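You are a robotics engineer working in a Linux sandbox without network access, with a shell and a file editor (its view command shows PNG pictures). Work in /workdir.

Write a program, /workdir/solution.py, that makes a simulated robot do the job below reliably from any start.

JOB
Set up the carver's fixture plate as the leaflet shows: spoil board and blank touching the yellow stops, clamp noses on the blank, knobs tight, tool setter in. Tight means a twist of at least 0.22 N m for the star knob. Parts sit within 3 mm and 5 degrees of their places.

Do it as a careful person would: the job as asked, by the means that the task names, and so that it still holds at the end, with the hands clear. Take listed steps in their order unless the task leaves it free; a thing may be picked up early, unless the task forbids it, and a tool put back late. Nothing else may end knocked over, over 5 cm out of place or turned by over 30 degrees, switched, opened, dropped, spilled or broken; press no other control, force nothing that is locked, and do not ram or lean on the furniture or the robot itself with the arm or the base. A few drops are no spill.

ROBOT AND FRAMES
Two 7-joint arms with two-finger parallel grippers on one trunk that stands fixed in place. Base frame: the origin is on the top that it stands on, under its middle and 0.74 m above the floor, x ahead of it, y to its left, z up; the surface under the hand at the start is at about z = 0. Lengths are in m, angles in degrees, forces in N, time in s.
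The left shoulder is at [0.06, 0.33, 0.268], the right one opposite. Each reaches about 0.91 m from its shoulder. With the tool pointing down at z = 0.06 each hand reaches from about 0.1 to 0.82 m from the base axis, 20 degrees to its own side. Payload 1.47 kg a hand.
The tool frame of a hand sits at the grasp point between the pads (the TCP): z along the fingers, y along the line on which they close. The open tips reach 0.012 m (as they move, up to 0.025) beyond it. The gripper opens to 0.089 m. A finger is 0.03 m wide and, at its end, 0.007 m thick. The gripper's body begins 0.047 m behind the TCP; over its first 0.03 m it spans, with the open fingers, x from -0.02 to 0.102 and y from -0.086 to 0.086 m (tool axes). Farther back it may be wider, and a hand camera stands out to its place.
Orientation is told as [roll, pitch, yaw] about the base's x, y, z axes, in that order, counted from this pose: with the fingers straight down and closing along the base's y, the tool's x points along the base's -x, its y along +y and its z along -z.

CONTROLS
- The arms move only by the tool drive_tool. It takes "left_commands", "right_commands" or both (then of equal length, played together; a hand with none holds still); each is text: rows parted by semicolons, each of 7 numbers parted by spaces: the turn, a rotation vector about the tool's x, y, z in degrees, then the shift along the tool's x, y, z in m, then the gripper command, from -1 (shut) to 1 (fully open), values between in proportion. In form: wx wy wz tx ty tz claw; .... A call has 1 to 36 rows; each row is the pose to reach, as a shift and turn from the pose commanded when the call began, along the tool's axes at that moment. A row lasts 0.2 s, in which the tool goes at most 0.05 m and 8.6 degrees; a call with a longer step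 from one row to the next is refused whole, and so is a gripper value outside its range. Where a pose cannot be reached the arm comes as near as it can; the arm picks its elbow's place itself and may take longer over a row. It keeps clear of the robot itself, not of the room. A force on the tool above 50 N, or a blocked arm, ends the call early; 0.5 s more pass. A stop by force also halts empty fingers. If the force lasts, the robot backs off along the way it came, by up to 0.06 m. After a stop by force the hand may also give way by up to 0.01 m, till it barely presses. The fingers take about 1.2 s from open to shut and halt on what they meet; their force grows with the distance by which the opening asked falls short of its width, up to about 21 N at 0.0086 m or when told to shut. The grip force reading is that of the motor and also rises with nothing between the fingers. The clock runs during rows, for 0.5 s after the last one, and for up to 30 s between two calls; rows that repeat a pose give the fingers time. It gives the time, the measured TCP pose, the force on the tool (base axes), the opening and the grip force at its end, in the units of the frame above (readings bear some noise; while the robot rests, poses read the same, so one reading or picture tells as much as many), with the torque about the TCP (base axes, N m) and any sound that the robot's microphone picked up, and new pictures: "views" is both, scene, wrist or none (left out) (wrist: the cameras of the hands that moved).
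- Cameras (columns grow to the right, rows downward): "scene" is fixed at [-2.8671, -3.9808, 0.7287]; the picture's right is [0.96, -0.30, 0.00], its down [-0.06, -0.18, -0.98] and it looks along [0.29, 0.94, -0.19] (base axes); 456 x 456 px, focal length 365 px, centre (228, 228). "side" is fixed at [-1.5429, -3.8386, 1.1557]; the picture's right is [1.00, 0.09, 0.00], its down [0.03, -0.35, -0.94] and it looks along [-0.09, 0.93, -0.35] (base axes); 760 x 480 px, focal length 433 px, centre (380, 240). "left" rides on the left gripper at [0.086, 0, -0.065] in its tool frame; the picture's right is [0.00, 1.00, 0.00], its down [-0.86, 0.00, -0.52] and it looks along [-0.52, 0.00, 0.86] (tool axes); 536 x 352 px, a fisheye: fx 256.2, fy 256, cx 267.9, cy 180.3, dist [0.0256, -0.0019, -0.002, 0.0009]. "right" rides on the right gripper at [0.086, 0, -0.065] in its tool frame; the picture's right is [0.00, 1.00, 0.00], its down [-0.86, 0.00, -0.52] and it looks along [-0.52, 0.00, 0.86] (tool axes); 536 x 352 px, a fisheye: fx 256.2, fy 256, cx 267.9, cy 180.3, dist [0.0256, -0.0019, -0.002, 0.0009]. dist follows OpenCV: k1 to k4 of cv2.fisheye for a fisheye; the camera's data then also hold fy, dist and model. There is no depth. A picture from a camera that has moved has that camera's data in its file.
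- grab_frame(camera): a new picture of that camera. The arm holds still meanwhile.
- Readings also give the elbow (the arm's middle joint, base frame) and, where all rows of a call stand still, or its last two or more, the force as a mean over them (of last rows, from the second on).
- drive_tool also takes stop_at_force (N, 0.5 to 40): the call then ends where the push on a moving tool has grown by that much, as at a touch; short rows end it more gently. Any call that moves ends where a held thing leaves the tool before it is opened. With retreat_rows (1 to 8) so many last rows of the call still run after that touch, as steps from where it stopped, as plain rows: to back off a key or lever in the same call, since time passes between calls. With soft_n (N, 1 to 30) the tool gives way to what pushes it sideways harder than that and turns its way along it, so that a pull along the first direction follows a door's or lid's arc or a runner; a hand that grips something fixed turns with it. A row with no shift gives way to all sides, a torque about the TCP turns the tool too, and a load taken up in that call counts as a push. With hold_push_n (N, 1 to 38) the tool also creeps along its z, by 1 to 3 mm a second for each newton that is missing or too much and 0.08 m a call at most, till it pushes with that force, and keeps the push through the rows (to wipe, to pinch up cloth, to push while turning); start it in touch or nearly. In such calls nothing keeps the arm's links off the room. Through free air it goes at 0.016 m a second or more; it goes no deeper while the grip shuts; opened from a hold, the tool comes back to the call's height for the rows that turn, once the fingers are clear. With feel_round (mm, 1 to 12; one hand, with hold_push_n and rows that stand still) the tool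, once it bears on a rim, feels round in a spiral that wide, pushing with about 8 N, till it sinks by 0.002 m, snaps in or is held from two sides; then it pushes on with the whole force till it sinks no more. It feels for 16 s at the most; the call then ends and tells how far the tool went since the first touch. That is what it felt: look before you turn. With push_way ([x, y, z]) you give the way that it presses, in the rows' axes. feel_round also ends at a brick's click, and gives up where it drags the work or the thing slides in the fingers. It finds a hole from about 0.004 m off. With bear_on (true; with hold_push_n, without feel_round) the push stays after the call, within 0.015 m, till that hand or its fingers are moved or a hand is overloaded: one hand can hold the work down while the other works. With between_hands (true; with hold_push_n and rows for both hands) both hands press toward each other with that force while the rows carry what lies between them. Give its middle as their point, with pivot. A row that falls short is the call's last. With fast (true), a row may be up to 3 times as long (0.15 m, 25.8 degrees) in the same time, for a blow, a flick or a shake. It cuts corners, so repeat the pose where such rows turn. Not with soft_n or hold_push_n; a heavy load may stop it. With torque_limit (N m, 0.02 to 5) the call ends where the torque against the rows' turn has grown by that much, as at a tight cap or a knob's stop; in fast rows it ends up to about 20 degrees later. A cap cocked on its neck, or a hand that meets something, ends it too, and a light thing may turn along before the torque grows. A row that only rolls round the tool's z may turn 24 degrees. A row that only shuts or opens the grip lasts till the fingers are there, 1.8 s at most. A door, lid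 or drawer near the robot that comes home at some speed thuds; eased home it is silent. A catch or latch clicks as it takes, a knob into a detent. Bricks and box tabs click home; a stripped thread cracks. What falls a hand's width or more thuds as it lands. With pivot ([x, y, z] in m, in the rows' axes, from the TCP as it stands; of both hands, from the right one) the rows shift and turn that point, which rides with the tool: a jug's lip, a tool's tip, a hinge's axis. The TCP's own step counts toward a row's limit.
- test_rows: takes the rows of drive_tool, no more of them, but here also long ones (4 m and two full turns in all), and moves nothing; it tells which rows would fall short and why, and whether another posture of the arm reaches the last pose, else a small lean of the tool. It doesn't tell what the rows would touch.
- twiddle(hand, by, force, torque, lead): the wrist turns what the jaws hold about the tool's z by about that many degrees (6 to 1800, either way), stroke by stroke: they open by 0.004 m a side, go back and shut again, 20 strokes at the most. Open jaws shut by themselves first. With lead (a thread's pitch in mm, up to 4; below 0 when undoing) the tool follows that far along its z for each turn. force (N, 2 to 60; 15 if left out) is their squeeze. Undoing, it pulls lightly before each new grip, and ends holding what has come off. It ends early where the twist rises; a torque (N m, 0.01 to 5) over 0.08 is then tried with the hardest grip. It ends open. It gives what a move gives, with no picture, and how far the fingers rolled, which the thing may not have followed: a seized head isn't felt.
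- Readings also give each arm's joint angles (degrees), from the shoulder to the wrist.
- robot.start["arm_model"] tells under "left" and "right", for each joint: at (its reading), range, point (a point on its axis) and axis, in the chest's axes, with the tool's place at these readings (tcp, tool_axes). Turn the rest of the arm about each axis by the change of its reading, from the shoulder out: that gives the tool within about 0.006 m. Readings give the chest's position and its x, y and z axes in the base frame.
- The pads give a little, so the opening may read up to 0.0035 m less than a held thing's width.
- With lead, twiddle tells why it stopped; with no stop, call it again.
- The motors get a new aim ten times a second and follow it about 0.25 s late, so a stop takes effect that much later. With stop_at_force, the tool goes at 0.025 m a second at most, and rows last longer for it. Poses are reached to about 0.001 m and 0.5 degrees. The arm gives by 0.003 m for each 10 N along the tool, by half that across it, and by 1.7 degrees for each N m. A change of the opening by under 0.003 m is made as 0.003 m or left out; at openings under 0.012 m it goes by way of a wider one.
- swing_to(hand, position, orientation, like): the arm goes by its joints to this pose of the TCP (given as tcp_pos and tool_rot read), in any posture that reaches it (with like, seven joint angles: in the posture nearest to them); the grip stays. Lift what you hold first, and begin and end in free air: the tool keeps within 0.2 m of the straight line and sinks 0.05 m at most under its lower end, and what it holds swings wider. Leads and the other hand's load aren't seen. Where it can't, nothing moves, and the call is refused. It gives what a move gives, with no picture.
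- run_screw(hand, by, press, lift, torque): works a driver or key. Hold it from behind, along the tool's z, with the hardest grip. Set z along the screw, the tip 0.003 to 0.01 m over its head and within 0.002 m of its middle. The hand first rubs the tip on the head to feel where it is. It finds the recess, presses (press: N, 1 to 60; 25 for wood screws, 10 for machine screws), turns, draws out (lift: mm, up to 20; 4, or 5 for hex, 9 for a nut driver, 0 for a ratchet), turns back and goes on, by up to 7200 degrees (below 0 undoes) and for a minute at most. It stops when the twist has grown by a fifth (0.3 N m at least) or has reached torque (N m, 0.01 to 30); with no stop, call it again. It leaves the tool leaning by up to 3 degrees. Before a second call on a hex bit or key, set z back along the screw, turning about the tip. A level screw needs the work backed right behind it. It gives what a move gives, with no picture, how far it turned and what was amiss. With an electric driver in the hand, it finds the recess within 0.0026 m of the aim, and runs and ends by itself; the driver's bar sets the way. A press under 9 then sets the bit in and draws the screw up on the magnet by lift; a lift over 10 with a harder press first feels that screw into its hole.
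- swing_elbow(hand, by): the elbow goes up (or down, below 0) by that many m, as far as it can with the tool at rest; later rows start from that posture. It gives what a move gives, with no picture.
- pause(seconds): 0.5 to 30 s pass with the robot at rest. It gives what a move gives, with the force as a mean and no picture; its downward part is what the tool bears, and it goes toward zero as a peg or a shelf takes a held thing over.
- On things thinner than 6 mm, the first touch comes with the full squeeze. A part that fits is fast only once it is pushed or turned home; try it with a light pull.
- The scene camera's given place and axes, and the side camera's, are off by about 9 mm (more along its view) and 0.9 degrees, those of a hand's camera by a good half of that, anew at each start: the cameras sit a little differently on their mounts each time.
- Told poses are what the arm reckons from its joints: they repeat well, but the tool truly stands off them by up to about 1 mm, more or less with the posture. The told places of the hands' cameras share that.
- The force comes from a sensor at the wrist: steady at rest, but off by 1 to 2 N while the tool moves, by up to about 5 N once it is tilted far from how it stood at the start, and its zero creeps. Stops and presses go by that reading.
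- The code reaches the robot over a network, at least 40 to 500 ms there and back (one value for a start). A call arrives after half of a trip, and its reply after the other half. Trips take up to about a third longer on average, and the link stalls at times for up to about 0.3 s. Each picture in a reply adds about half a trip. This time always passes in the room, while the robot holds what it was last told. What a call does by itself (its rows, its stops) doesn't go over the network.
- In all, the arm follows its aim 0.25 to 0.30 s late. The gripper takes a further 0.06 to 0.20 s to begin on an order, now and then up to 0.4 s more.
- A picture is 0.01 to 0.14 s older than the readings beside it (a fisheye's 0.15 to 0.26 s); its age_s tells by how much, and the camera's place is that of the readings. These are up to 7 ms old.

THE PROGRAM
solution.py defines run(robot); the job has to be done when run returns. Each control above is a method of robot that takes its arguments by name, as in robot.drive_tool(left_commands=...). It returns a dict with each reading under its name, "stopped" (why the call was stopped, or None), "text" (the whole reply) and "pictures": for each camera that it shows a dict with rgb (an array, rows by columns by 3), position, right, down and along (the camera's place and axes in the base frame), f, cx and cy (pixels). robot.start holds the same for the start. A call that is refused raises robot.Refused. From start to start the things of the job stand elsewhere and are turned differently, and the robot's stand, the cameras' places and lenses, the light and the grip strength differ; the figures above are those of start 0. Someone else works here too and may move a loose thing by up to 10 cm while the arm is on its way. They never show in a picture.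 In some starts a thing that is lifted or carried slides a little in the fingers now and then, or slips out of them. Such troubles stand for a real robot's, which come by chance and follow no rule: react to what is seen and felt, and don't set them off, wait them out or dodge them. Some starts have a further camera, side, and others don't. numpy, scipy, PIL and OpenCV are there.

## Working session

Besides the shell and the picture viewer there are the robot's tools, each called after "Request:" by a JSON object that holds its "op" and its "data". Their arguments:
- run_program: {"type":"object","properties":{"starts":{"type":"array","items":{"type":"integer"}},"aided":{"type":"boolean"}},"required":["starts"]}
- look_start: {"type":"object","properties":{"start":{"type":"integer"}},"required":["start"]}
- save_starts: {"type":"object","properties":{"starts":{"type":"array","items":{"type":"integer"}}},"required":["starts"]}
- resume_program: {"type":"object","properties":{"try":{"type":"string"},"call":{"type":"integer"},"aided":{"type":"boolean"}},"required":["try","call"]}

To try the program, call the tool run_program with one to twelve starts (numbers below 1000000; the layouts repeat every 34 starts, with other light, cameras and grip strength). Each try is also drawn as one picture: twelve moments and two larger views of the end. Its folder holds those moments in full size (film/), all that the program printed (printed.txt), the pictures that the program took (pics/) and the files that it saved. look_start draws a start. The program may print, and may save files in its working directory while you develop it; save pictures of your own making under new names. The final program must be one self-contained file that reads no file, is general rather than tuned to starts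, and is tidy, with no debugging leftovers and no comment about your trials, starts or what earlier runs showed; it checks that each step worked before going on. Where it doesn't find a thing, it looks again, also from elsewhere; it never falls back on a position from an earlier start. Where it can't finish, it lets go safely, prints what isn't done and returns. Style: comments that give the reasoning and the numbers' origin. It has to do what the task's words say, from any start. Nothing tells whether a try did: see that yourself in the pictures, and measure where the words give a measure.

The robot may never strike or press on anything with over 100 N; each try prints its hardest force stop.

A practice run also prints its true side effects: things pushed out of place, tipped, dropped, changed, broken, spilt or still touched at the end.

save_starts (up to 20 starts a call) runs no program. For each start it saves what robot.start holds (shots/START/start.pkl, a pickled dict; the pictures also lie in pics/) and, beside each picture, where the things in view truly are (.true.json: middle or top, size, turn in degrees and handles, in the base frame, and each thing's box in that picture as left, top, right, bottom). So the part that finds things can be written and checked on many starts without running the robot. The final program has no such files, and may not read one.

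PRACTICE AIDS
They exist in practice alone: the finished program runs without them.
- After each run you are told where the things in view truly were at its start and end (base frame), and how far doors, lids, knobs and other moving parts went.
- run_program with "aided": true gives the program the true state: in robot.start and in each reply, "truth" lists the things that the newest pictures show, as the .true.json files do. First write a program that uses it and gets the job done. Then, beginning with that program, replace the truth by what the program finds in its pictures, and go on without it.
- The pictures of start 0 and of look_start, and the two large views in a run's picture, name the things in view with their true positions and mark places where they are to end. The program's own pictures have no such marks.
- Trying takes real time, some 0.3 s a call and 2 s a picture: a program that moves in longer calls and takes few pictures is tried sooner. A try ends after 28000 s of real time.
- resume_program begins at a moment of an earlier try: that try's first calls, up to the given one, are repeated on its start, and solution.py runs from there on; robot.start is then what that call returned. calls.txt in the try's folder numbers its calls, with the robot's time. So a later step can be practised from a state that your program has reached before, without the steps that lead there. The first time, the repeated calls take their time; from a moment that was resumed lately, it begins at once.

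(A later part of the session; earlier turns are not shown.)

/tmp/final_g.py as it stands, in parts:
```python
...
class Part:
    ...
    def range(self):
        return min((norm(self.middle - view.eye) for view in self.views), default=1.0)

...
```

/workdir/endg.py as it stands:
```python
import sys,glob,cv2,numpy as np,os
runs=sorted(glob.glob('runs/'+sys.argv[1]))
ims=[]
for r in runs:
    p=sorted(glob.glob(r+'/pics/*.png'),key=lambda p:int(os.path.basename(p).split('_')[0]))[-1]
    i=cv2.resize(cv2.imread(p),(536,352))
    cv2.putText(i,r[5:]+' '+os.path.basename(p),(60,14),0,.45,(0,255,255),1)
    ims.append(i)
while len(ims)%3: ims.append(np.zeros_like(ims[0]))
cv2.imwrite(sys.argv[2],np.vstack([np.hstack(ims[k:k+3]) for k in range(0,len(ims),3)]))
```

Request:
{"op": "run_program", "data": {"starts": [734,735,736,737,738,739,740,741,742,743,744,746]}}

```text
start 734: the program ran to its end; ended at 1222 s after 421 calls; force stops 0; side effects: none; picture: runs/070_start734/film.png
truly, at the start (base frame, m): yellow stop middle [0.671, 0.222, 0.018], turned -164.0 degrees; red heel post middle [0.614, 0.128, 0.021], turned -83.0 degrees; blue strap clamp middle [0.327, -0.335, 0.005], turned 141.0 degrees; yellow stop middle [0.133, 0.036, 0.018], turned 49.0 degrees; red heel post middle [0.155, 0.207, 0.021], turned 153.0 degrees; blue strap clamp middle [0.25, -0.562, 0.005], turned 112.0 degrees; yellow stop middle [0.581, 0.248, 0.018], turned 101.0 degrees; red heel post middle [0.542, 0.161, 0.021], turned -71.0 degrees; blue strap clamp middle [0.543, -0.471, 0.005], turned -116.0 degrees; spoil board middle [0.261, 0.16, 0.005], turned -90.0 degrees; thick carving blank middle [0.349, 0.182, 0.009], turned -96.0 degrees;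 green tool setter middle [0.319, -0.482, 0.016], turned -138.0 degrees; star knob middle [0.472, -0.398, 0.012], turned -126.0 degrees; star knob middle [0.155, -0.235, 0.012], turned 122.0 degrees; star knob middle [0.399, -0.422, 0.012], turned 7.0 degrees; drilled post block middle [0.453, 0.173, 0.01], turned -90.0 degrees
truly, at the end (base frame, m): yellow stop middle [0.37, -0.052, 0.023], turned 124.0 degrees; red heel post middle [0.245, -0.054, 0.026], turned -163.0 degrees; blue strap clamp middle [0.392, -0.102, 0.051], turned 90.0 degrees; yellow stop middle [0.37, -0.152, 0.023], turned -9.0 degrees; red heel post middle [0.245, -0.15, 0.026], turned 176.0 degrees; blue strap clamp middle [0.275, -0.149, 0.051], turned -90.0 degrees; yellow stop middle [0.333, -0.003, 0.023], turned 22.0 degrees; red heel post middle [0.421, -0.102, 0.026], turned -117.0 degrees; blue strap clamp middle [0.273, -0.054, 0.051], turned -90.0 degrees; spoil board middle [0.334, -0.101, 0.023], turned -90.0 degrees; thick carving blank middle [0.334, -0.102, 0.037], turned -90.0 degrees; green tool setter middle [0.403, -0.21, 0.026], turned 30.0 degrees; star knob middle [0.383, -0.102, 0.067], turned 135.0 degrees; star knob middle [0.283, -0.15, 0.067], turned -112.0 degrees; star knob middle [0.283, -0.054, 0.067], turned -147.0 degrees
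The fixture is set up.

start 735: the program ran to its end; ended at 1436 s after 437 calls; force stops 0; side effects: none; picture: runs/070_start735/film.png
truly, at the start (base frame, m): yellow stop middle [0.292, 0.108, 0.018], turned -30.0 degrees; red heel post middle [0.111, 0.148, 0.021], turned -33.0 degrees; blue strap clamp middle [0.327, -0.28, 0.005], turned -102.0 degrees; yellow stop middle [0.498, 0.31, 0.018], turned 126.0 degrees; red heel post middle [0.477, -0.165, 0.021], turned -17.0 degrees; blue strap clamp middle [0.175, -0.192, 0.005], turned 173.0 degrees; yellow stop middle [0.49, 0.023, 0.008], turned 102.0 degrees; red heel post middle [0.487, 0.353, 0.021], turned -61.0 degrees; blue strap clamp middle [0.229, -0.49, 0.005], turned 114.0 degrees; spoil board middle [0.227, 0.142, 0.005], turned -131.0 degrees; thick carving blank middle [0.357, 0.168, 0.009], turned -87.0 degrees; green tool setter middle [0.442, -0.35, 0.016], turned -10.0 degrees; star knob middle [0.485, -0.253, 0.012], turned 77.0 degrees; star knob middle [0.475, -0.038, 0.012], turned 83.0 degrees; star knob middle [0.252, -0.348, 0.012], turned -82.0 degrees; leaflet middle [0.623, -0.187, 0.133], turned -90.0 degrees
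truly, at the end (base frame, m): yellow stop middle [0.37, -0.052, 0.023], turned -56.0 degrees; red heel post middle [0.245, -0.054, 0.026], turned 54.0 degrees; blue strap clamp middle [0.274, -0.054, 0.051], turned -90.0 degrees; yellow stop middle [0.333, -0.003, 0.023], turned -3.0 degrees; red heel post middle [0.245, -0.15, 0.026], turned -46.0 degrees; blue strap clamp middle [0.393, -0.103, 0.051], turned 90.0 degrees; yellow stop middle [0.37, -0.152, 0.023], turned 57.0 degrees; blue strap clamp middle [0.274, -0.149, 0.051], turned -90.0 degrees; spoil board middle [0.334, -0.101, 0.023], turned -90.0 degrees; thick carving blank middle [0.334, -0.102, 0.037], turned -90.0 degrees; green tool setter middle [0.403, -0.21, 0.026], turned 102.0 degrees; star knob middle [0.283, -0.15, 0.067], turned 177.0 degrees; star knob middle [0.283, -0.054, 0.067], turned -166.0 degrees; star knob middle [0.383, -0.102, 0.067], turned 77.0 degrees
The fixture is set up.

start 736: the program ran to its end; ended at 1319 s after 402 calls; force stops 0; side effects: none; picture: runs/070_start736/film.png
truly, at the start (base frame, m): yellow stop middle [0.297, 0.064, 0.018], turned 93.0 degrees; red heel post middle [0.408, 0.317, 0.021], turned 15.0 degrees; blue strap clamp middle [0.134, -0.153, 0.005], turned -23.0 degrees; yellow stop middle [0.452, -0.133, 0.018], turned 61.0 degrees; red heel post middle [0.58, 0.223, 0.021], turned 100.0 degrees; blue strap clamp middle [0.235, -0.286, 0.005], turned 70.0 degrees; yellow stop middle [0.294, 0.182, 0.018], turned -89.0 degrees; red heel post middle [0.472, 0.297, 0.021], turned 49.0 degrees; blue strap clamp middle [0.218, -0.544, 0.005], turned -94.0 degrees; spoil board middle [0.148, 0.141, 0.005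], turned 59.0 degrees; thick carving blank middle [0.351, 0.194, 0.009], turned -89.0 degrees; green tool setter middle [0.253, -0.412, 0.016], turned -53.0 degrees; star knob middle [0.475, -0.019, 0.012], turned -156.0 degrees; star knob middle [0.486, -0.568, 0.012], turned 90.0 degrees; star knob middle [0.47, -0.258, 0.012], turned 141.0 degrees; drilled post block middle [0.453, 0.173, 0.01], turned -90.0 degrees
truly, at the end (base frame, m): yellow stop middle [0.37, -0.052, 0.023], turned 87.0 degrees; red heel post middle [0.245, -0.149, 0.026], turned -33.0 degrees; blue strap clamp middle [0.393, -0.103, 0.051], turned 90.0 degrees; yellow stop middle [0.37, -0.152, 0.023], turned 22.0 degrees; red heel post middle [0.245, -0.054, 0.026], turned 52.0 degrees; blue strap clamp middle [0.274, -0.054, 0.051], turned -90.0 degrees; yellow stop middle [0.333, -0.003, 0.023], turned -62.0 degrees; blue strap clamp middle [0.274, -0.149, 0.051], turned -90.0 degrees; spoil board middle [0.334, -0.101, 0.023], turned -90.0 degrees; thick carving blank middle [0.334, -0.102, 0.037], turned -90.0 degrees; green tool setter middle [0.403, -0.209, 0.026], turned 60.0 degrees; star knob middle [0.383, -0.102, 0.067], turned -63.0 degrees; star knob middle [0.283, -0.15, 0.067], turned -153.0 degrees; star knob middle [0.283, -0.054, 0.067], turned -63.0 degrees
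The fixture is set up.

start 737: the program ran to its end; ended at 1451 s after 444 calls; force stops 0; side effects: none; picture: runs/070_start737/film.png
truly, at the start (base frame, m): yellow stop middle [0.244, 0.229, 0.018], turned -59.0 degrees; red heel post middle [0.289, 0.251, 0.021], turned 174.0 degrees; blue strap clamp middle [0.484, -0.124, 0.005], turned -178.0 degrees; yellow stop middle [0.491, -0.008, 0.018], turned 152.0 degrees; red heel post middle [0.492, 0.394, 0.021], turned -27.0 degrees; blue strap clamp middle [0.152, -0.258, 0.005], turned 83.0 degrees; yellow stop middle [0.185, 0.251, 0.018], turned 121.0 degrees; red heel post middle [0.134, 0.086, 0.021], turned -25.0 degrees; blue strap clamp middle [0.219, -0.373, 0.005], turned -101.0 degrees; spoil board middle [0.078, 0.163, 0.005], turned 129.0 degrees; thick carving blank middle [0.346, 0.273, 0.009], turned -91.0 degrees; green tool setter middle [0.525, -0.418, 0.016], turned -163.0 degrees; star knob middle [0.392, -0.404, 0.012], turned 64.0 degrees; star knob middle [0.179, -0.175, 0.012], turned -172.0 degrees; star knob middle [0.448, -0.304, 0.012], turned 78.0 degrees; leaflet middle [0.622, -0.032, 0.133], turned -90.0 degrees
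truly, at the end (base frame, m): yellow stop middle [0.333, 0.097, 0.023], turned -58.0 degrees; red heel post middle [0.245, 0.046, 0.026], turned 36.0 degrees; blue strap clamp middle [0.274, 0.046, 0.051], turned -90.0 degrees; yellow stop middle [0.37, -0.052, 0.023], turned 160.0 degrees; red heel post middle [0.421, -0.002, 0.026], turned -92.0 degrees; blue strap clamp middle [0.393, -0.002, 0.051], turned 90.0 degrees; yellow stop middle [0.37, 0.048, 0.023], turned 146.0 degrees; blue strap clamp middle [0.274, -0.049, 0.051], turned -90.0 degrees; spoil board middle [0.334, -0.001, 0.023], turned -90.0 degrees; thick carving blank middle [0.334, -0.002, 0.037], turned -90.0 degrees; green tool setter middle [0.403, -0.11, 0.026], turned -165.0 degrees; star knob middle [0.283, -0.05, 0.067], turned -124.0 degrees; star knob middle [0.383, -0.002, 0.067], turned -12.0 degrees; star knob middle [0.283, 0.046, 0.067], turned -135.0 degrees
spoil board: it had to be slid into the open.
The fixture is set up.

start 738: the program ran to its end; ended at 1521 s after 474 calls; force stops 0; side effects: none; picture: runs/070_start738/film.png
truly, at the start (base frame, m): yellow stop middle [0.551, 0.327, 0.018], turned 32.0 degrees; red heel post middle [0.37, 0.277, 0.021], turned 113.0 degrees; blue strap clamp middle [0.296, -0.172, 0.005], turned 176.0 degrees; yellow stop middle [0.481, 0.157, 0.018], turned 17.0 degrees; red heel post middle [0.445, 0.529, 0.021], turned 87.0 degrees; blue strap clamp middle [0.479, -0.043, 0.005], turned 154.0 degrees; yellow stop middle [0.261, 0.334, 0.018], turned 91.0 degrees; red heel post middle [0.479, 0.22, 0.011], turned 88.0 degrees; blue strap clamp middle [0.321, -0.376, 0.005], turned 115.0 degrees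; spoil board middle [0.176, 0.35, 0.005], turned -83.0 degrees; thick carving blank middle [0.338, 0.4, 0.009], turned -99.0 degrees; green tool setter middle [0.343, -0.255, 0.016], turned 19.0 degrees; star knob middle [0.458, -0.166, 0.012], turned -88.0 degrees; star knob middle [0.561, -0.208, 0.012], turned -145.0 degrees; star knob middle [0.283, -0.288, 0.012], turned -153.0 degrees; leaflet middle [0.622, 0.068, 0.133], turned -90.0 degrees
truly, at the end (base frame, m): red heel post middle [0.245, 0.146, 0.026], turned 69.0 degrees; blue strap clamp middle [0.392, 0.098, 0.051], turned 90.0 degrees; yellow stop middle [0.37, 0.048, 0.023], turned 34.0 degrees; red heel post middle [0.421, 0.098, 0.026], turned -22.0 degrees; blue strap clamp middle [0.273, 0.146, 0.051], turned -91.0 degrees; yellow stop middle [0.37, 0.148, 0.023], turned 99.0 degrees; red heel post middle [0.245, 0.05, 0.026], turned 33.0 degrees; blue strap clamp middle [0.273, 0.051, 0.051], turned -90.0 degrees; spoil board middle [0.334, 0.099, 0.023], turned -90.0 degrees; thick carving blank middle [0.334, 0.098, 0.037], turned 90.0 degrees; green tool setter middle [0.403, -0.01, 0.026], turned 0.0 degrees; star knob middle [0.283, 0.146, 0.067], turned 90.0 degrees; star knob middle [0.383, 0.098, 0.067], turned -1.0 degrees; star knob middle [0.283, 0.05, 0.067], turned -52.0 degrees
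red heel post: there is no room to set it down as it is held.
strap clamp: the fingers did not close on it.
The fixture is set up.

start 739: the program ran to its end; ended at 1281 s after 449 calls; force stops 0; side effects: none; picture: runs/070_start739/film.png
truly, at the start (base frame, m): yellow stop middle [0.16, 0.14, 0.018], turned -5.0 degrees; red heel post middle [0.546, 0.28, 0.021], turned 22.0 degrees; blue strap clamp middle [0.139, -0.127, 0.005], turned 105.0 degrees; yellow stop middle [0.194, 0.297, 0.018], turned 82.0 degrees; red heel post middle [0.431, 0.217, 0.011], turned -4.0 degrees; blue strap clamp middle [0.179, 0.052, 0.005], turned 159.0 degrees; yellow stop middle [0.502, 0.196, 0.018], turned 60.0 degrees; red heel post middle [0.496, -0.014, 0.021], turned 32.0 degrees; blue strap clamp middle [0.333, -0.284, 0.005], turned 128.0 degrees; spoil board middle [0.264, 0.339, 0.005], turned -94.0 degrees; thick carving blank middle [0.351, 0.429, 0.009], turned 95.0 degrees; green tool setter middle [0.264, -0.178, 0.016], turned -107.0 degrees; star knob middle [0.454, -0.15, 0.012], turned 109.0 degrees; star knob middle [0.423, -0.252, 0.012], turned 76.0 degrees; star knob middle [0.253, -0.413, 0.012], turned 65.0 degrees; leaflet middle [0.629, -0.028, 0.133], turned -91.0 degrees
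truly, at the end (base frame, m): yellow stop middle [0.333, 0.147, 0.023], turned -19.0 degrees; red heel post middle [0.421, 0.048, 0.026], turned 29.0 degrees; blue strap clamp middle [0.275, 0.097, 0.051], turned -89.0 degrees; yellow stop middle [0.37, 0.098, 0.023], turned 110.0 degrees; blue strap clamp middle [0.393, 0.048, 0.051], turned 89.0 degrees; yellow stop middle [0.37, -0.002, 0.023], turned 57.0 degrees; red heel post middle [0.245, 0.096, 0.026], turned 21.0 degrees; blue strap clamp middle [0.275, -0.001, 0.051], turned -90.0 degrees; spoil board middle [0.334, 0.049, 0.023], turned 90.0 degrees; thick carving blank middle [0.334, 0.049, 0.037], turned -90.0 degrees; green tool setter middle [0.403, -0.06, 0.026], turned -130.0 degrees; star knob middle [0.283, 0.0, 0.067], turned 150.0 degrees; star knob middle [0.383, 0.048, 0.067], turned -132.0 degrees; star knob middle [0.283, 0.096, 0.067], turned -178.0 degrees
red heel post: there is no room to set it down as it is held.
The fixture is set up.

start 740: the program ran to its end; ended at 1429 s after 493 calls; force stops 0; side effects: none; picture: runs/070_start740/film.png
truly, at the start (base frame, m): yellow stop middle [0.277, 0.287, 0.018], turned -128.0 degrees; red heel post middle [0.541, 0.475, 0.021], turned -11.0 degrees; blue strap clamp middle [0.481, 0.151, 0.005], turned -150.0 degrees; yellow stop middle [0.589, 0.302, 0.018], turned -166.0 degrees; red heel post middle [0.167, 0.279, 0.011], turned 61.0 degrees; blue strap clamp middle [0.149, 0.067, 0.005], turned 57.0 degrees; yellow stop middle [0.285, 0.368, 0.018], turned 93.0 degrees; red heel post middle [0.545, 0.307, 0.021], turned -92.0 degrees; blue strap clamp middle [0.529, -0.321, 0.005], turned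 -94.0 degrees; spoil board middle [0.476, 0.521, 0.005], turned 167.0 degrees; thick carving blank middle [0.275, 0.503, 0.009], turned -95.0 degrees; green tool setter middle [0.343, -0.095, 0.016], turned -159.0 degrees; star knob middle [0.274, -0.306, 0.012], turned 8.0 degrees; star knob middle [0.44, -0.333, 0.012], turned -123.0 degrees; star knob middle [0.49, -0.189, 0.012], turned -105.0 degrees; leaflet middle [0.628, 0.064, 0.133], turned -89.0 degrees
truly, at the end (base frame, m): yellow stop middle [0.37, 0.148, 0.023], turned -137.0 degrees; red heel post middle [0.421, 0.098, 0.026], turned -75.0 degrees; blue strap clamp middle [0.273, 0.146, 0.051], turned -90.0 degrees; yellow stop middle [0.37, 0.048, 0.023], turned 180.0 degrees; blue strap clamp middle [0.393, 0.097, 0.051], turned 90.0 degrees; red heel post middle [0.245, 0.146, 0.026], turned 171.0 degrees; blue strap clamp middle [0.273, 0.05, 0.051], turned -89.0 degrees; spoil board middle [0.334, 0.099, 0.023], turned 90.0 degrees; thick carving blank middle [0.334, 0.099, 0.037], turned 90.0 degrees; green tool setter middle [0.403, -0.01, 0.026], turned -154.0 degrees; star knob middle [0.283, 0.05, 0.067], turned 72.0 degrees; star knob middle [0.383, 0.098, 0.067], turned 17.0 degrees; star knob middle [0.283, 0.146, 0.067], turned 77.0 degrees
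yellow stop: it did not come up with the hand.
The fixture is set up.

start 741: the program ran to its end; ended at 1605 s after 514 calls; force stops 0; side effects: none; picture: runs/070_start741/film.png
truly, at the start (base frame, m): yellow stop middle [0.342, 0.163, 0.008], turned -4.0 degrees; red heel post middle [0.43, 0.103, 0.021], turned -66.0 degrees; blue strap clamp middle [0.311, -0.254, 0.005], turned 163.0 degrees; yellow stop middle [0.586, 0.299, 0.018], turned 131.0 degrees; red heel post middle [0.201, 0.201, 0.021], turned -61.0 degrees; blue strap clamp middle [0.444, -0.394, 0.005], turned 80.0 degrees; yellow stop middle [0.206, 0.261, 0.018], turned 170.0 degrees; red heel post middle [0.529, 0.342, 0.021], turned -45.0 degrees; blue strap clamp middle [0.227, -0.229, 0.005], turned 45.0 degrees; spoil board middle [0.067, 0.197, 0.005], turned 2.0 degrees; thick carving blank middle [0.29, 0.299, 0.009], turned -90.0 degrees; green tool setter middle [0.373, -0.341, 0.016], turned 3.0 degrees; star knob middle [0.232, -0.499, 0.012], turned -51.0 degrees; star knob middle [0.211, -0.357, 0.012], turned -38.0 degrees; star knob middle [0.287, -0.402, 0.012], turned -108.0 degrees; leaflet middle [0.566, -0.055, 0.133], turned -88.0 degrees
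truly, at the end (base frame, m): yellow stop middle [0.32, -0.052, 0.023], turned -13.0 degrees; blue strap clamp middle [0.342, -0.001, 0.051], turned 91.0 degrees; yellow stop middle [0.283, 0.097, 0.023], turned 147.0 degrees; blue strap clamp middle [0.223, 0.047, 0.051], turned -89.0 degrees; yellow stop middle [0.32, 0.048, 0.023], turned 121.0 degrees; red heel post middle [0.195, 0.047, 0.026], turned -109.0 degrees; blue strap clamp middle [0.224, -0.051, 0.051], turned -90.0 degrees; spoil board middle [0.284, -0.001, 0.023], turned 90.0 degrees; thick carving blank middle [0.284, -0.001, 0.037], turned -90.0 degrees; green tool setter middle [0.353, -0.11, 0.026], turned 15.0 degrees; star knob middle [0.233, -0.05, 0.067], turned -155.0 degrees; star knob middle [0.233, 0.046, 0.067], turned -60.0 degrees; star knob middle [0.333, -0.002, 0.067], turned -162.0 degrees
spoil board: the right arm finds no free way.
strap clamp: it did not come up with the hand.
The fixture is set up.

start 742: the program ran to its end; ended at 1577 s after 527 calls; force stops 0; side effects: none; picture: runs/070_start742/film.png
truly, at the start (base frame, m): yellow stop middle [0.115, -0.03, 0.018], turned 137.0 degrees; red heel post middle [0.098, 0.042, 0.021], turned 162.0 degrees; blue strap clamp middle [0.149, -0.231, 0.005], turned 44.0 degrees; yellow stop middle [0.139, 0.049, 0.018], turned -135.0 degrees; red heel post middle [0.239, 0.11, 0.021], turned 150.0 degrees; blue strap clamp middle [0.193, -0.546, 0.005], turned -1.0 degrees; yellow stop middle [0.566, 0.068, 0.018], turned -165.0 degrees; red heel post middle [0.34, 0.32, 0.021], turned 145.0 degrees; blue strap clamp middle [0.447, -0.406, 0.005], turned -26.0 degrees; spoil board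 middle [0.254, 0.203, 0.005], turned -91.0 degrees; thick carving blank middle [0.344, 0.188, 0.009], turned -99.0 degrees; green tool setter middle [0.083, -0.444, 0.016], turned 75.0 degrees; star knob middle [0.377, -0.29, 0.012], turned 3.0 degrees; star knob middle [0.342, -0.372, 0.012], turned -40.0 degrees; star knob middle [0.427, -0.508, 0.012], turned 116.0 degrees; drilled post block middle [0.453, 0.173, 0.01], turned -90.0 degrees
truly, at the end (base frame, m): yellow stop middle [0.37, -0.152, 0.023], turned -159.0 degrees; red heel post middle [0.245, -0.15, 0.026], turned 124.0 degrees; blue strap clamp middle [0.274, -0.151, 0.051], turned -90.0 degrees; yellow stop middle [0.37, -0.052, 0.023], turned -141.0 degrees; red heel post middle [0.245, -0.054, 0.026], turned -132.0 degrees; blue strap clamp middle [0.274, -0.054, 0.051], turned -90.0 degrees; red heel post middle [0.421, -0.102, 0.026], turned 152.0 degrees; blue strap clamp middle [0.392, -0.101, 0.051], turned 90.0 degrees; spoil board middle [0.334, -0.101, 0.023], turned -90.0 degrees; thick carving blank middle [0.334, -0.101, 0.037], turned -90.0 degrees; green tool setter middle [0.403, -0.21, 0.026], turned -119.0 degrees; star knob middle [0.383, -0.102, 0.067], turned 152.0 degrees; star knob middle [0.283, -0.15, 0.067], turned 100.0 degrees; star knob middle [0.283, -0.054, 0.067], turned 150.0 degrees
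spoil board: it did not come up with the hand.
blank: the right arm was stopped on its way: stopped (right hand): the held thing left the tool; the commanded pose is now the measured one.
strap clamp: it did not come up with the hand.
tool setter: it did not come up with the hand.
tool setter: the right arm was stopped on its way: stopped in row 11 (right hand): the held thing left the tool; the commanded pose is now the measured one.
The fixture is set up.

start 743: the program ran to its end; ended at 1343 s after 455 calls; force stops 0; side effects: none; picture: runs/070_start743/film.png
truly, at the start (base frame, m): yellow stop middle [0.559, 0.237, 0.018], turned -150.0 degrees; red heel post middle [0.442, 0.331, 0.021], turned 4.0 degrees; yellow stop middle [0.451, -0.017, 0.018], turned 37.0 degrees; red heel post middle [0.514, 0.335, 0.021], turned 173.0 degrees; blue strap clamp middle [0.465, -0.389, 0.005], turned -158.0 degrees; yellow stop middle [0.473, 0.294, 0.018], turned -4.0 degrees; red heel post middle [0.475, 0.032, 0.021], turned -171.0 degrees; blue strap clamp middle [0.273, -0.399, 0.005], turned 164.0 degrees; spoil board middle [0.151, 0.177, 0.005], turned 100.0 degrees; thick carving blank middle [0.338, 0.201, 0.009], turned -87.0 degrees; green tool setter middle [0.198, -0.311, 0.016], turned 173.0 degrees; star knob middle [0.386, -0.341, 0.012], turned 17.0 degrees; star knob middle [0.257, -0.293, 0.012], turned 134.0 degrees; leaflet middle [0.622, -0.09, 0.133], turned -89.0 degrees; drilled post block middle [0.453, 0.173, 0.01], turned -90.0 degrees
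truly, at the end (base frame, m): yellow stop middle [0.333, -0.003, 0.023], turned 103.0 degrees; red heel post middle [0.245, -0.054, 0.026], turned -4.0 degrees; blue strap clamp middle [0.274, -0.15, 0.051], turned -90.0 degrees; yellow stop middle [0.37, -0.151, 0.023], turned 7.0 degrees; red heel post middle [0.421, -0.102, 0.026], turned 71.0 degrees; blue strap clamp middle [0.274, -0.054, 0.051], turned -90.0 degrees; yellow stop middle [0.37, -0.052, 0.023], turned -66.0 degrees; red heel post middle [0.245, -0.15, 0.026], turned -149.0 degrees; blue strap clamp middle [0.392, -0.101, 0.051], turned 90.0 degrees; spoil board middle [0.334, -0.101, 0.023], turned -90.0 degrees; thick carving blank middle [0.334, -0.101, 0.037], turned -90.0 degrees; green tool setter middle [0.403, -0.21, 0.026], turned 175.0 degrees; star knob middle [0.283, -0.15, 0.067], turned -19.0 degrees; star knob middle [0.283, -0.054, 0.067], turned -165.0 degrees; star knob middle [0.383, -0.102, 0.067], turned -74.0 degrees
The fixture is set up.

start 744: the program ran to its end; ended at 1410 s after 460 calls; force stops 0; side effects: none; picture: runs/070_start744/film.png
truly, at the start (base frame, m): yellow stop middle [0.572, 0.292, 0.018], turned -116.0 degrees; red heel post middle [0.253, 0.332, 0.021], turned -126.0 degrees; blue strap clamp middle [0.479, -0.393, 0.005], turned -51.0 degrees; yellow stop middle [0.289, 0.159, 0.018], turned -55.0 degrees; red heel post middle [0.46, -0.067, 0.021], turned -29.0 degrees; blue strap clamp middle [0.345, -0.218, 0.005], turned 78.0 degrees; yellow stop middle [0.457, 0.01, 0.018], turned 126.0 degrees; red heel post middle [0.538, 0.28, 0.011], turned 92.0 degrees; blue strap clamp middle [0.494, -0.142,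 0.005], turned 179.0 degrees; spoil board middle [0.178, 0.187, 0.005], turned -96.0 degrees; thick carving blank middle [0.346, 0.273, 0.009], turned -91.0 degrees; green tool setter middle [0.161, 0.01, 0.016], turned -59.0 degrees; star knob middle [0.497, -0.306, 0.012], turned -25.0 degrees; star knob middle [0.337, -0.31, 0.012], turned -59.0 degrees; star knob middle [0.357, -0.377, 0.012], turned 111.0 degrees; drilled post block middle [0.448, 0.28, 0.01], turned -88.0 degrees
truly, at the end (base frame, m): yellow stop middle [0.333, 0.097, 0.023], turned -79.0 degrees; red heel post middle [0.421, -0.002, 0.026], turned -105.0 degrees; blue strap clamp middle [0.274, 0.046, 0.051], turned -90.0 degrees; yellow stop middle [0.37, 0.048, 0.023], turned -146.0 degrees; red heel post middle [0.245, 0.046, 0.026], turned 39.0 degrees; blue strap clamp middle [0.391, -0.002, 0.051], turned 90.0 degrees; yellow stop middle [0.37, -0.051, 0.023], turned 100.0 degrees; red heel post middle [0.245, -0.05, 0.026], turned 7.0 degrees; blue strap clamp middle [0.273, -0.05, 0.051], turned -90.0 degrees; spoil board middle [0.334, -0.001, 0.023], turned 90.0 degrees; thick carving blank middle [0.334, -0.002, 0.037], turned -90.0 degrees; green tool setter middle [0.403, -0.11, 0.026], turned -89.0 degrees; star knob middle [0.383, -0.002, 0.067], turned 108.0 degrees; star knob middle [0.283, 0.046, 0.067], turned 59.0 degrees; star knob middle [0.283, -0.05, 0.067], turned -65.0 degrees
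red heel post: the fingers did not close on it.
The fixture is set up.

start 746: the program ran to its end; ended at 1424 s after 494 calls; force stops 0; side effects: none; picture: runs/070_start746/film.png
truly, at the start (base frame, m): yellow stop middle [0.229, 0.551, 0.018], turned 10.0 degrees; red heel post middle [0.532, 0.613, 0.021], turned 158.0 degrees; blue strap clamp middle [0.224, -0.289, 0.005], turned -13.0 degrees; yellow stop middle [0.178, 0.544, 0.018], turned 7.0 degrees; red heel post middle [0.48, 0.365, 0.011], turned -2.0 degrees; blue strap clamp middle [0.099, -0.102, 0.005], turned -61.0 degrees; yellow stop middle [0.569, 0.538, 0.018], turned -57.0 degrees; red heel post middle [0.177, 0.329, 0.011], turned -100.0 degrees; blue strap clamp middle [0.412, -0.023, 0.005], turned 9.0 degrees; spoil board middle [0.184, 0.464, 0.005], turned -179.0 degrees; thick carving blank middle [0.333, 0.463, 0.009], turned -95.0 degrees; green tool setter middle [0.252, -0.092, 0.016], turned -50.0 degrees; star knob middle [0.097, 0.191, 0.012], turned 43.0 degrees; star knob middle [0.179, 0.092, 0.012], turned 74.0 degrees; star knob middle [0.317, -0.115, 0.012], turned 75.0 degrees; leaflet middle [0.622, 0.168, 0.133], turned -90.0 degrees
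truly, at the end (base frame, m): yellow stop middle [0.37, 0.248, 0.023], turned -101.0 degrees; red heel post middle [0.421, 0.198, 0.026], turned 104.0 degrees; blue strap clamp middle [0.273, 0.15, 0.051], turned -90.0 degrees; yellow stop middle [0.37, 0.148, 0.023], turned -113.0 degrees; red heel post middle [0.245, 0.151, 0.026], turned 28.0 degrees; blue strap clamp middle [0.392, 0.199, 0.051], turned 90.0 degrees; red heel post middle [0.245, 0.246, 0.026], turned -89.0 degrees; blue strap clamp middle [0.273, 0.247, 0.051], turned -90.0 degrees; spoil board middle [0.334, 0.199, 0.023], turned -90.0 degrees; thick carving blank middle [0.334, 0.198, 0.037], turned -90.0 degrees; green tool setter middle [0.403, 0.09, 0.026], turned -19.0 degrees; star knob middle [0.283, 0.15, 0.067], turned -170.0 degrees; star knob middle [0.383, 0.198, 0.067], turned -104.0 degrees; star knob middle [0.283, 0.246, 0.067], turned -138.0 degrees
red heel post: it did not come up with the hand.
strap clamp: the fingers did not close on it.
The fixture is set up.
```

```bash
cd /workdir; ls -d runs/070_*; python3 endg.py '070_*' v/e.png
```

```text
runs/070_start734
runs/070_start735
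runs/070_start736
runs/070_start737
runs/070_start738
runs/070_start739
runs/070_start740
runs/070_start741
runs/070_start742
runs/070_start743
runs/070_start744
runs/070_start746
```

```bash
cd /workdir; cmp solution.py /tmp/final_g.py && echo "solution.py is the tested build"; cat endg.py; ls -la v/e.png; ls runs/070_start742 runs/070_start742/film
```

```text
solution.py is the tested build
import sys,glob,cv2,numpy as np,os
runs=sorted(glob.glob('runs/'+sys.argv[1]))
ims=[]
for r in runs:
    p=sorted(glob.glob(r+'/pics/*.png'),key=lambda p:int(os.path.basename(p).split('_')[0]))[-1]
    i=cv2.resize(cv2.imread(p),(536,352))
    cv2.putText(i,r[5:]+' '+os.path.basename(p),(60,14),0,.45,(0,255,255),1)
    ims.append(i)
while len(ims)%3: ims.append(np.zeros_like(ims[0]))
cv2.imwrite(sys.argv[2],np.vstack([np.hstack(ims[k:k+3]) for k in range(0,len(ims),3)]))
-rw-r--r-- 1 agent agent 3396204 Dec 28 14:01 v/e.png
runs/070_start742:
calls.txt
film
film.png
pics
printed.txt
solution.py

runs/070_start742/film:
00_0s.png
01_50s.png
02_92s.png
03_150s.png
04_211s.png
05_337s.png
06_469s.png
07_682s.png
08_798s.png
09_1070s.png
10_1281s.png
11_1577s.png
```

View /workdir/v/e.png

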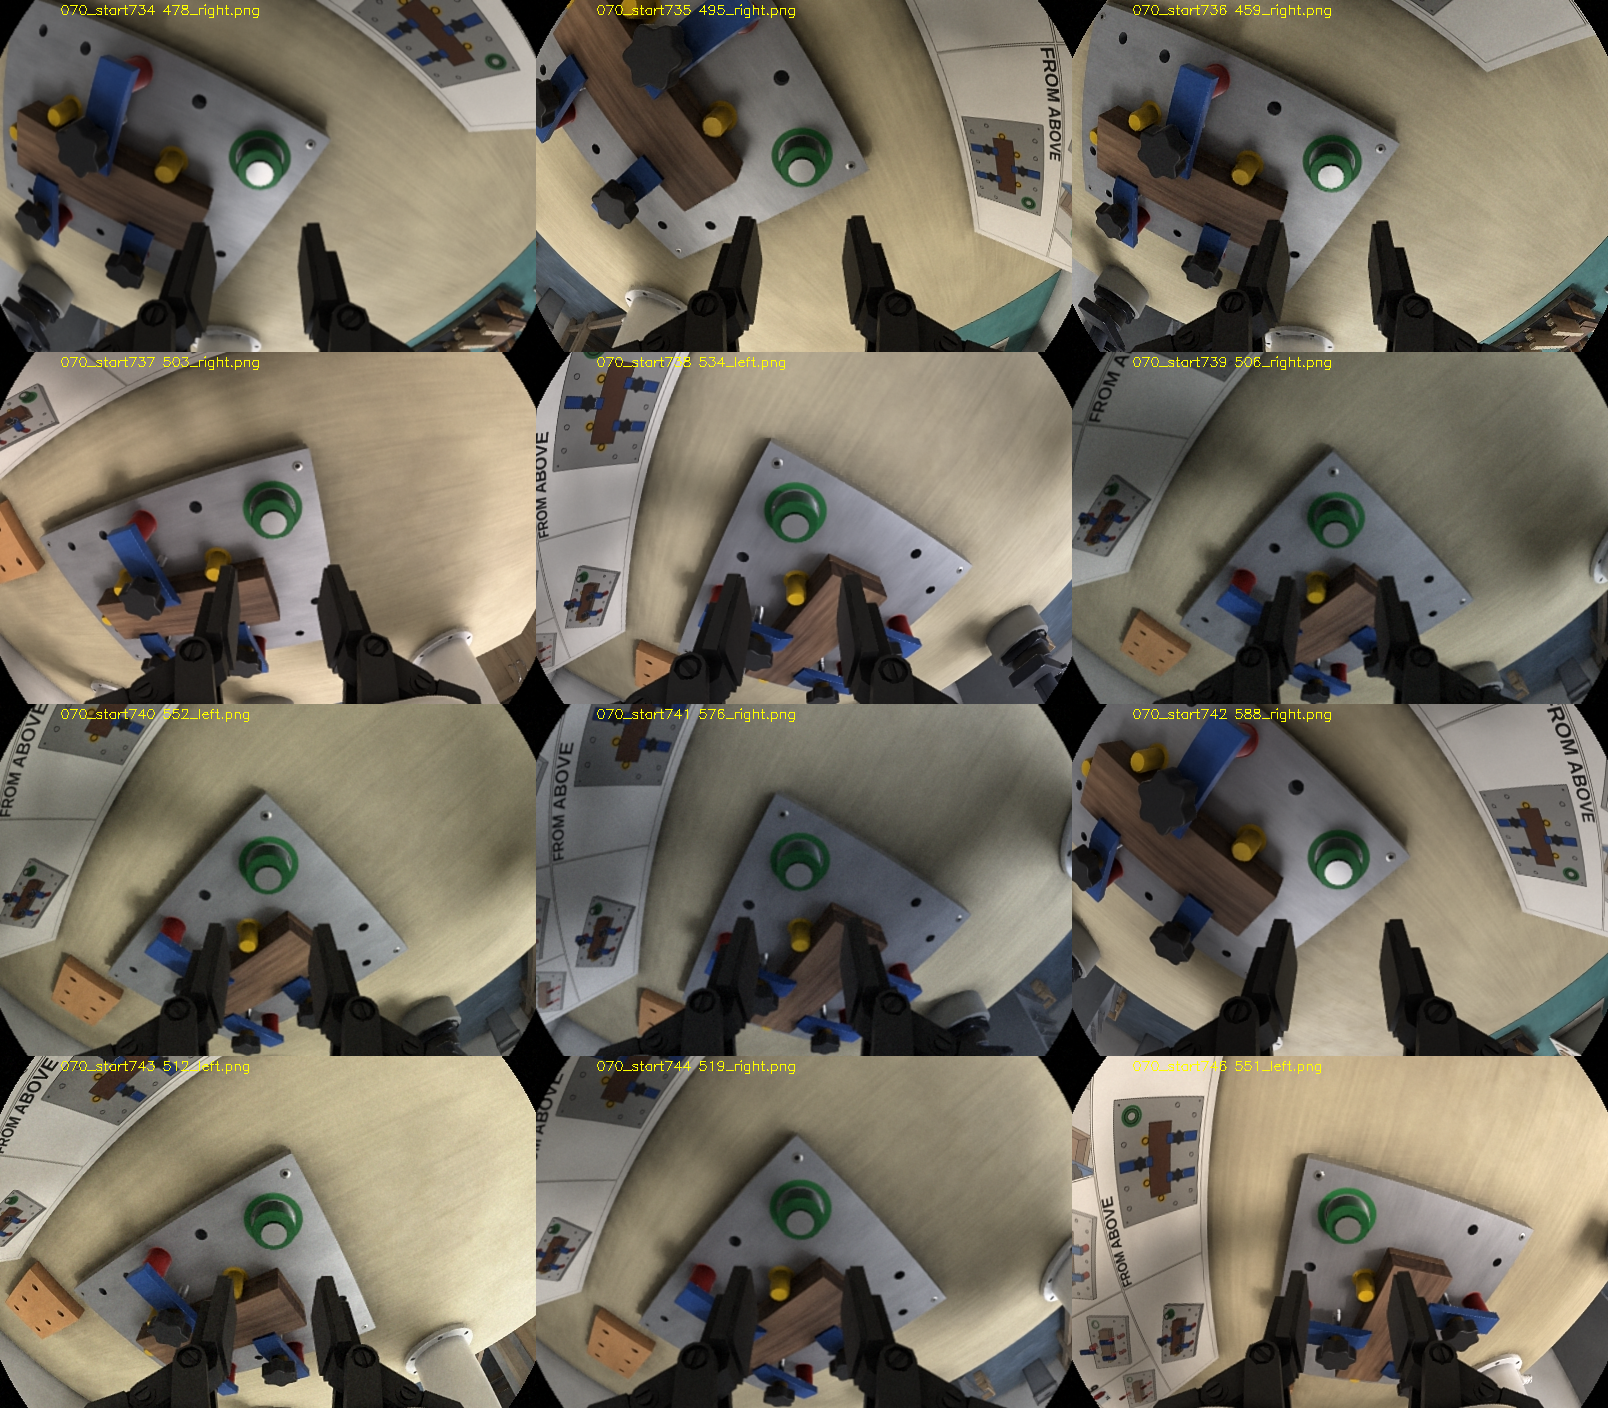

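```bash
cd /workdir && python3 - <<'E'
import glob,os,re,cv2,numpy as np
ims=[]
for s in (738,740,741,742,746,739):
    r=f'runs/070_start{s}'
    P=sorted((p for p in glob.glob(r+'/pics/*.png') if p.endswith(('left.png','right.png'))),key=lambda p:int(os.path.basename(p).split('_')[0]))
    def score(p):
        h=cv2.cvtColor(cv2.imread(p),cv2.COLOR_BGR2HSV)
        m=((h[...,0]>17)&(h[...,0]<30)&(h[...,1]>190)&(h[...,2]>60)).astype(np.uint8)
        a=sorted(cv2.connectedComponentsWithStats(m)[2][1:,4],reverse=True)+[0]*3
        return a[2]
    for p in sorted(P[-12:],key=score)[-2:]:
        i=cv2.imread(p); cv2.putText(i,f'{s} {os.path.basename(p)}',(90,14),0,.45,(0,255,255),1); ims.append(i)
cv2.imwrite('v/e2.png',np.vstack([np.hstack(ims[k:k+3]) for k in range(0,12,3)]))
E
```

```text
(no output)
```

View /workdir/v/e2.png

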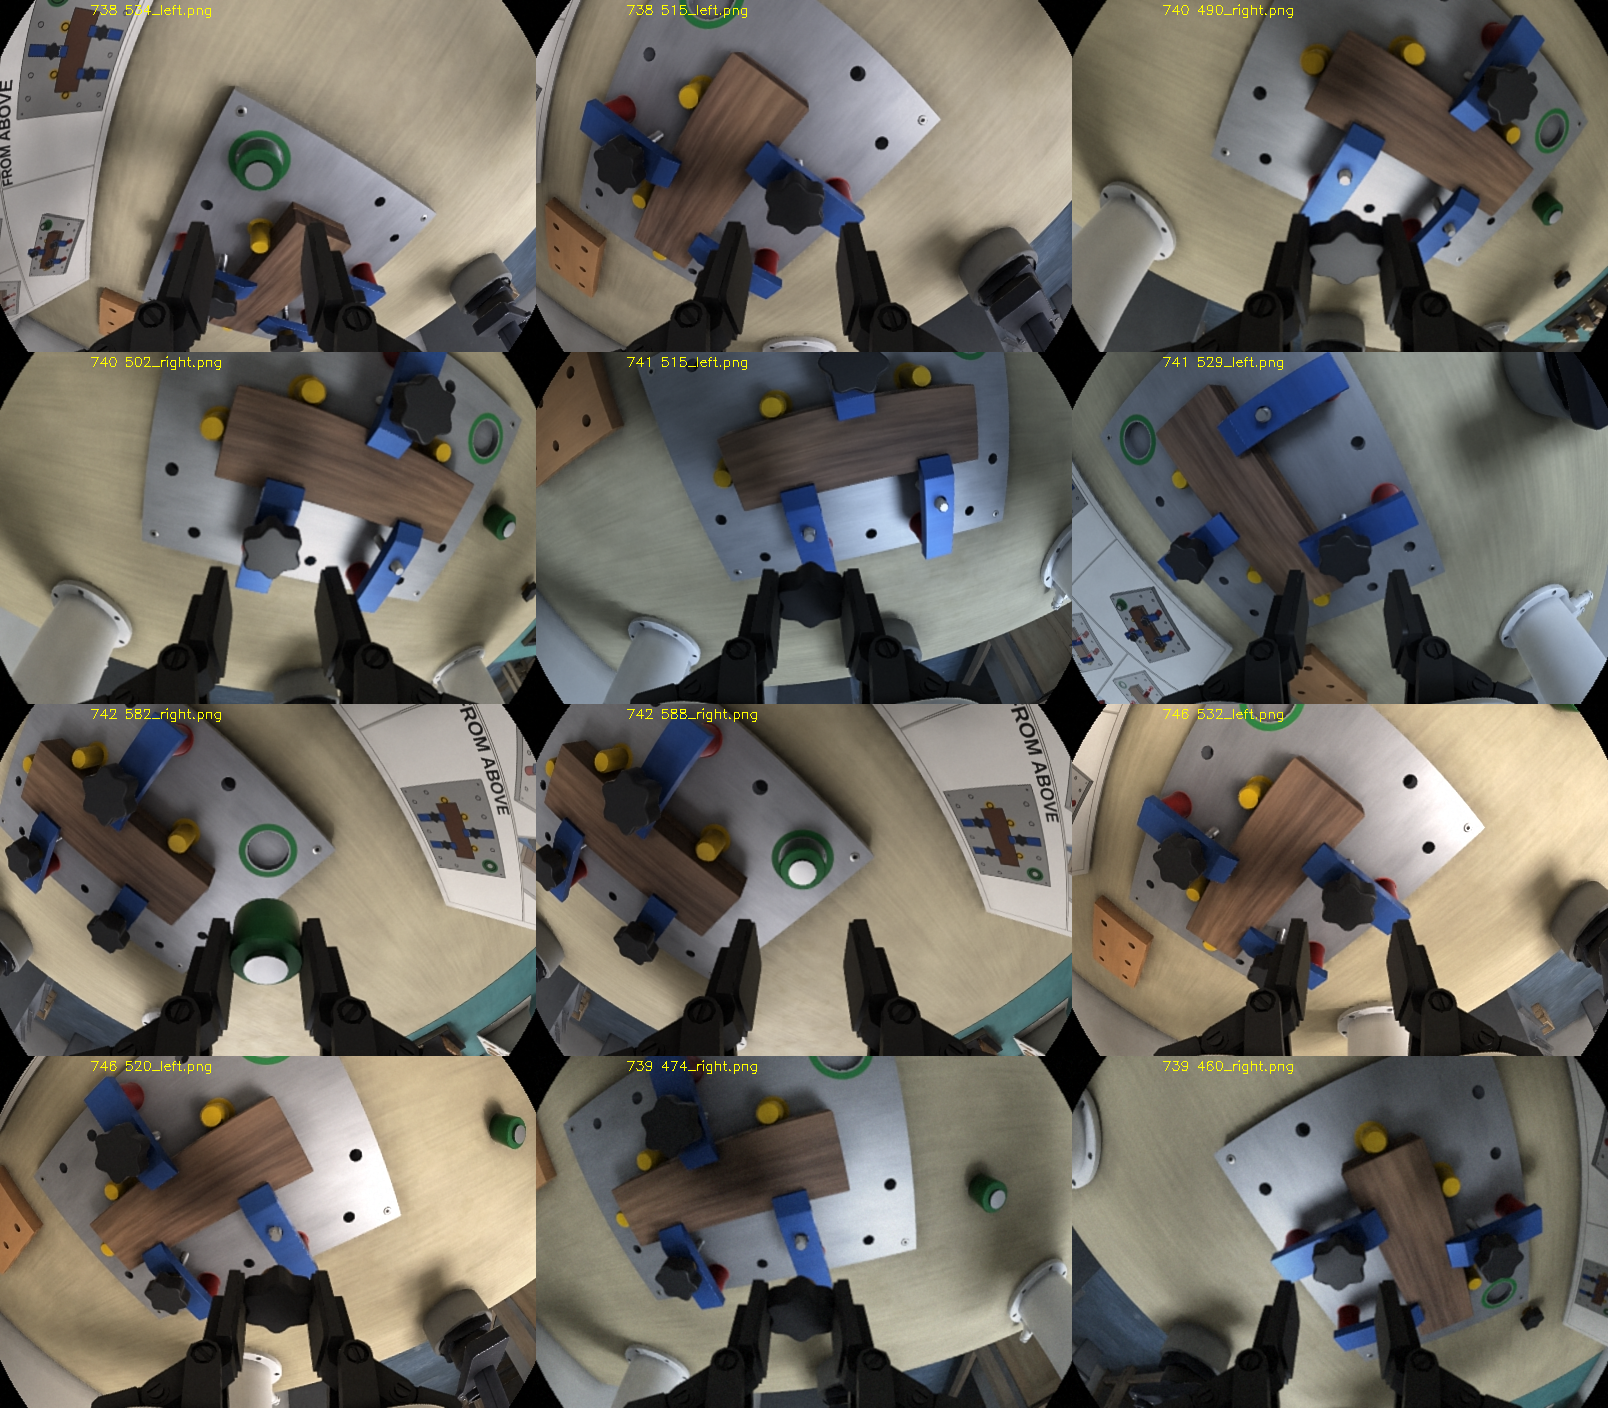

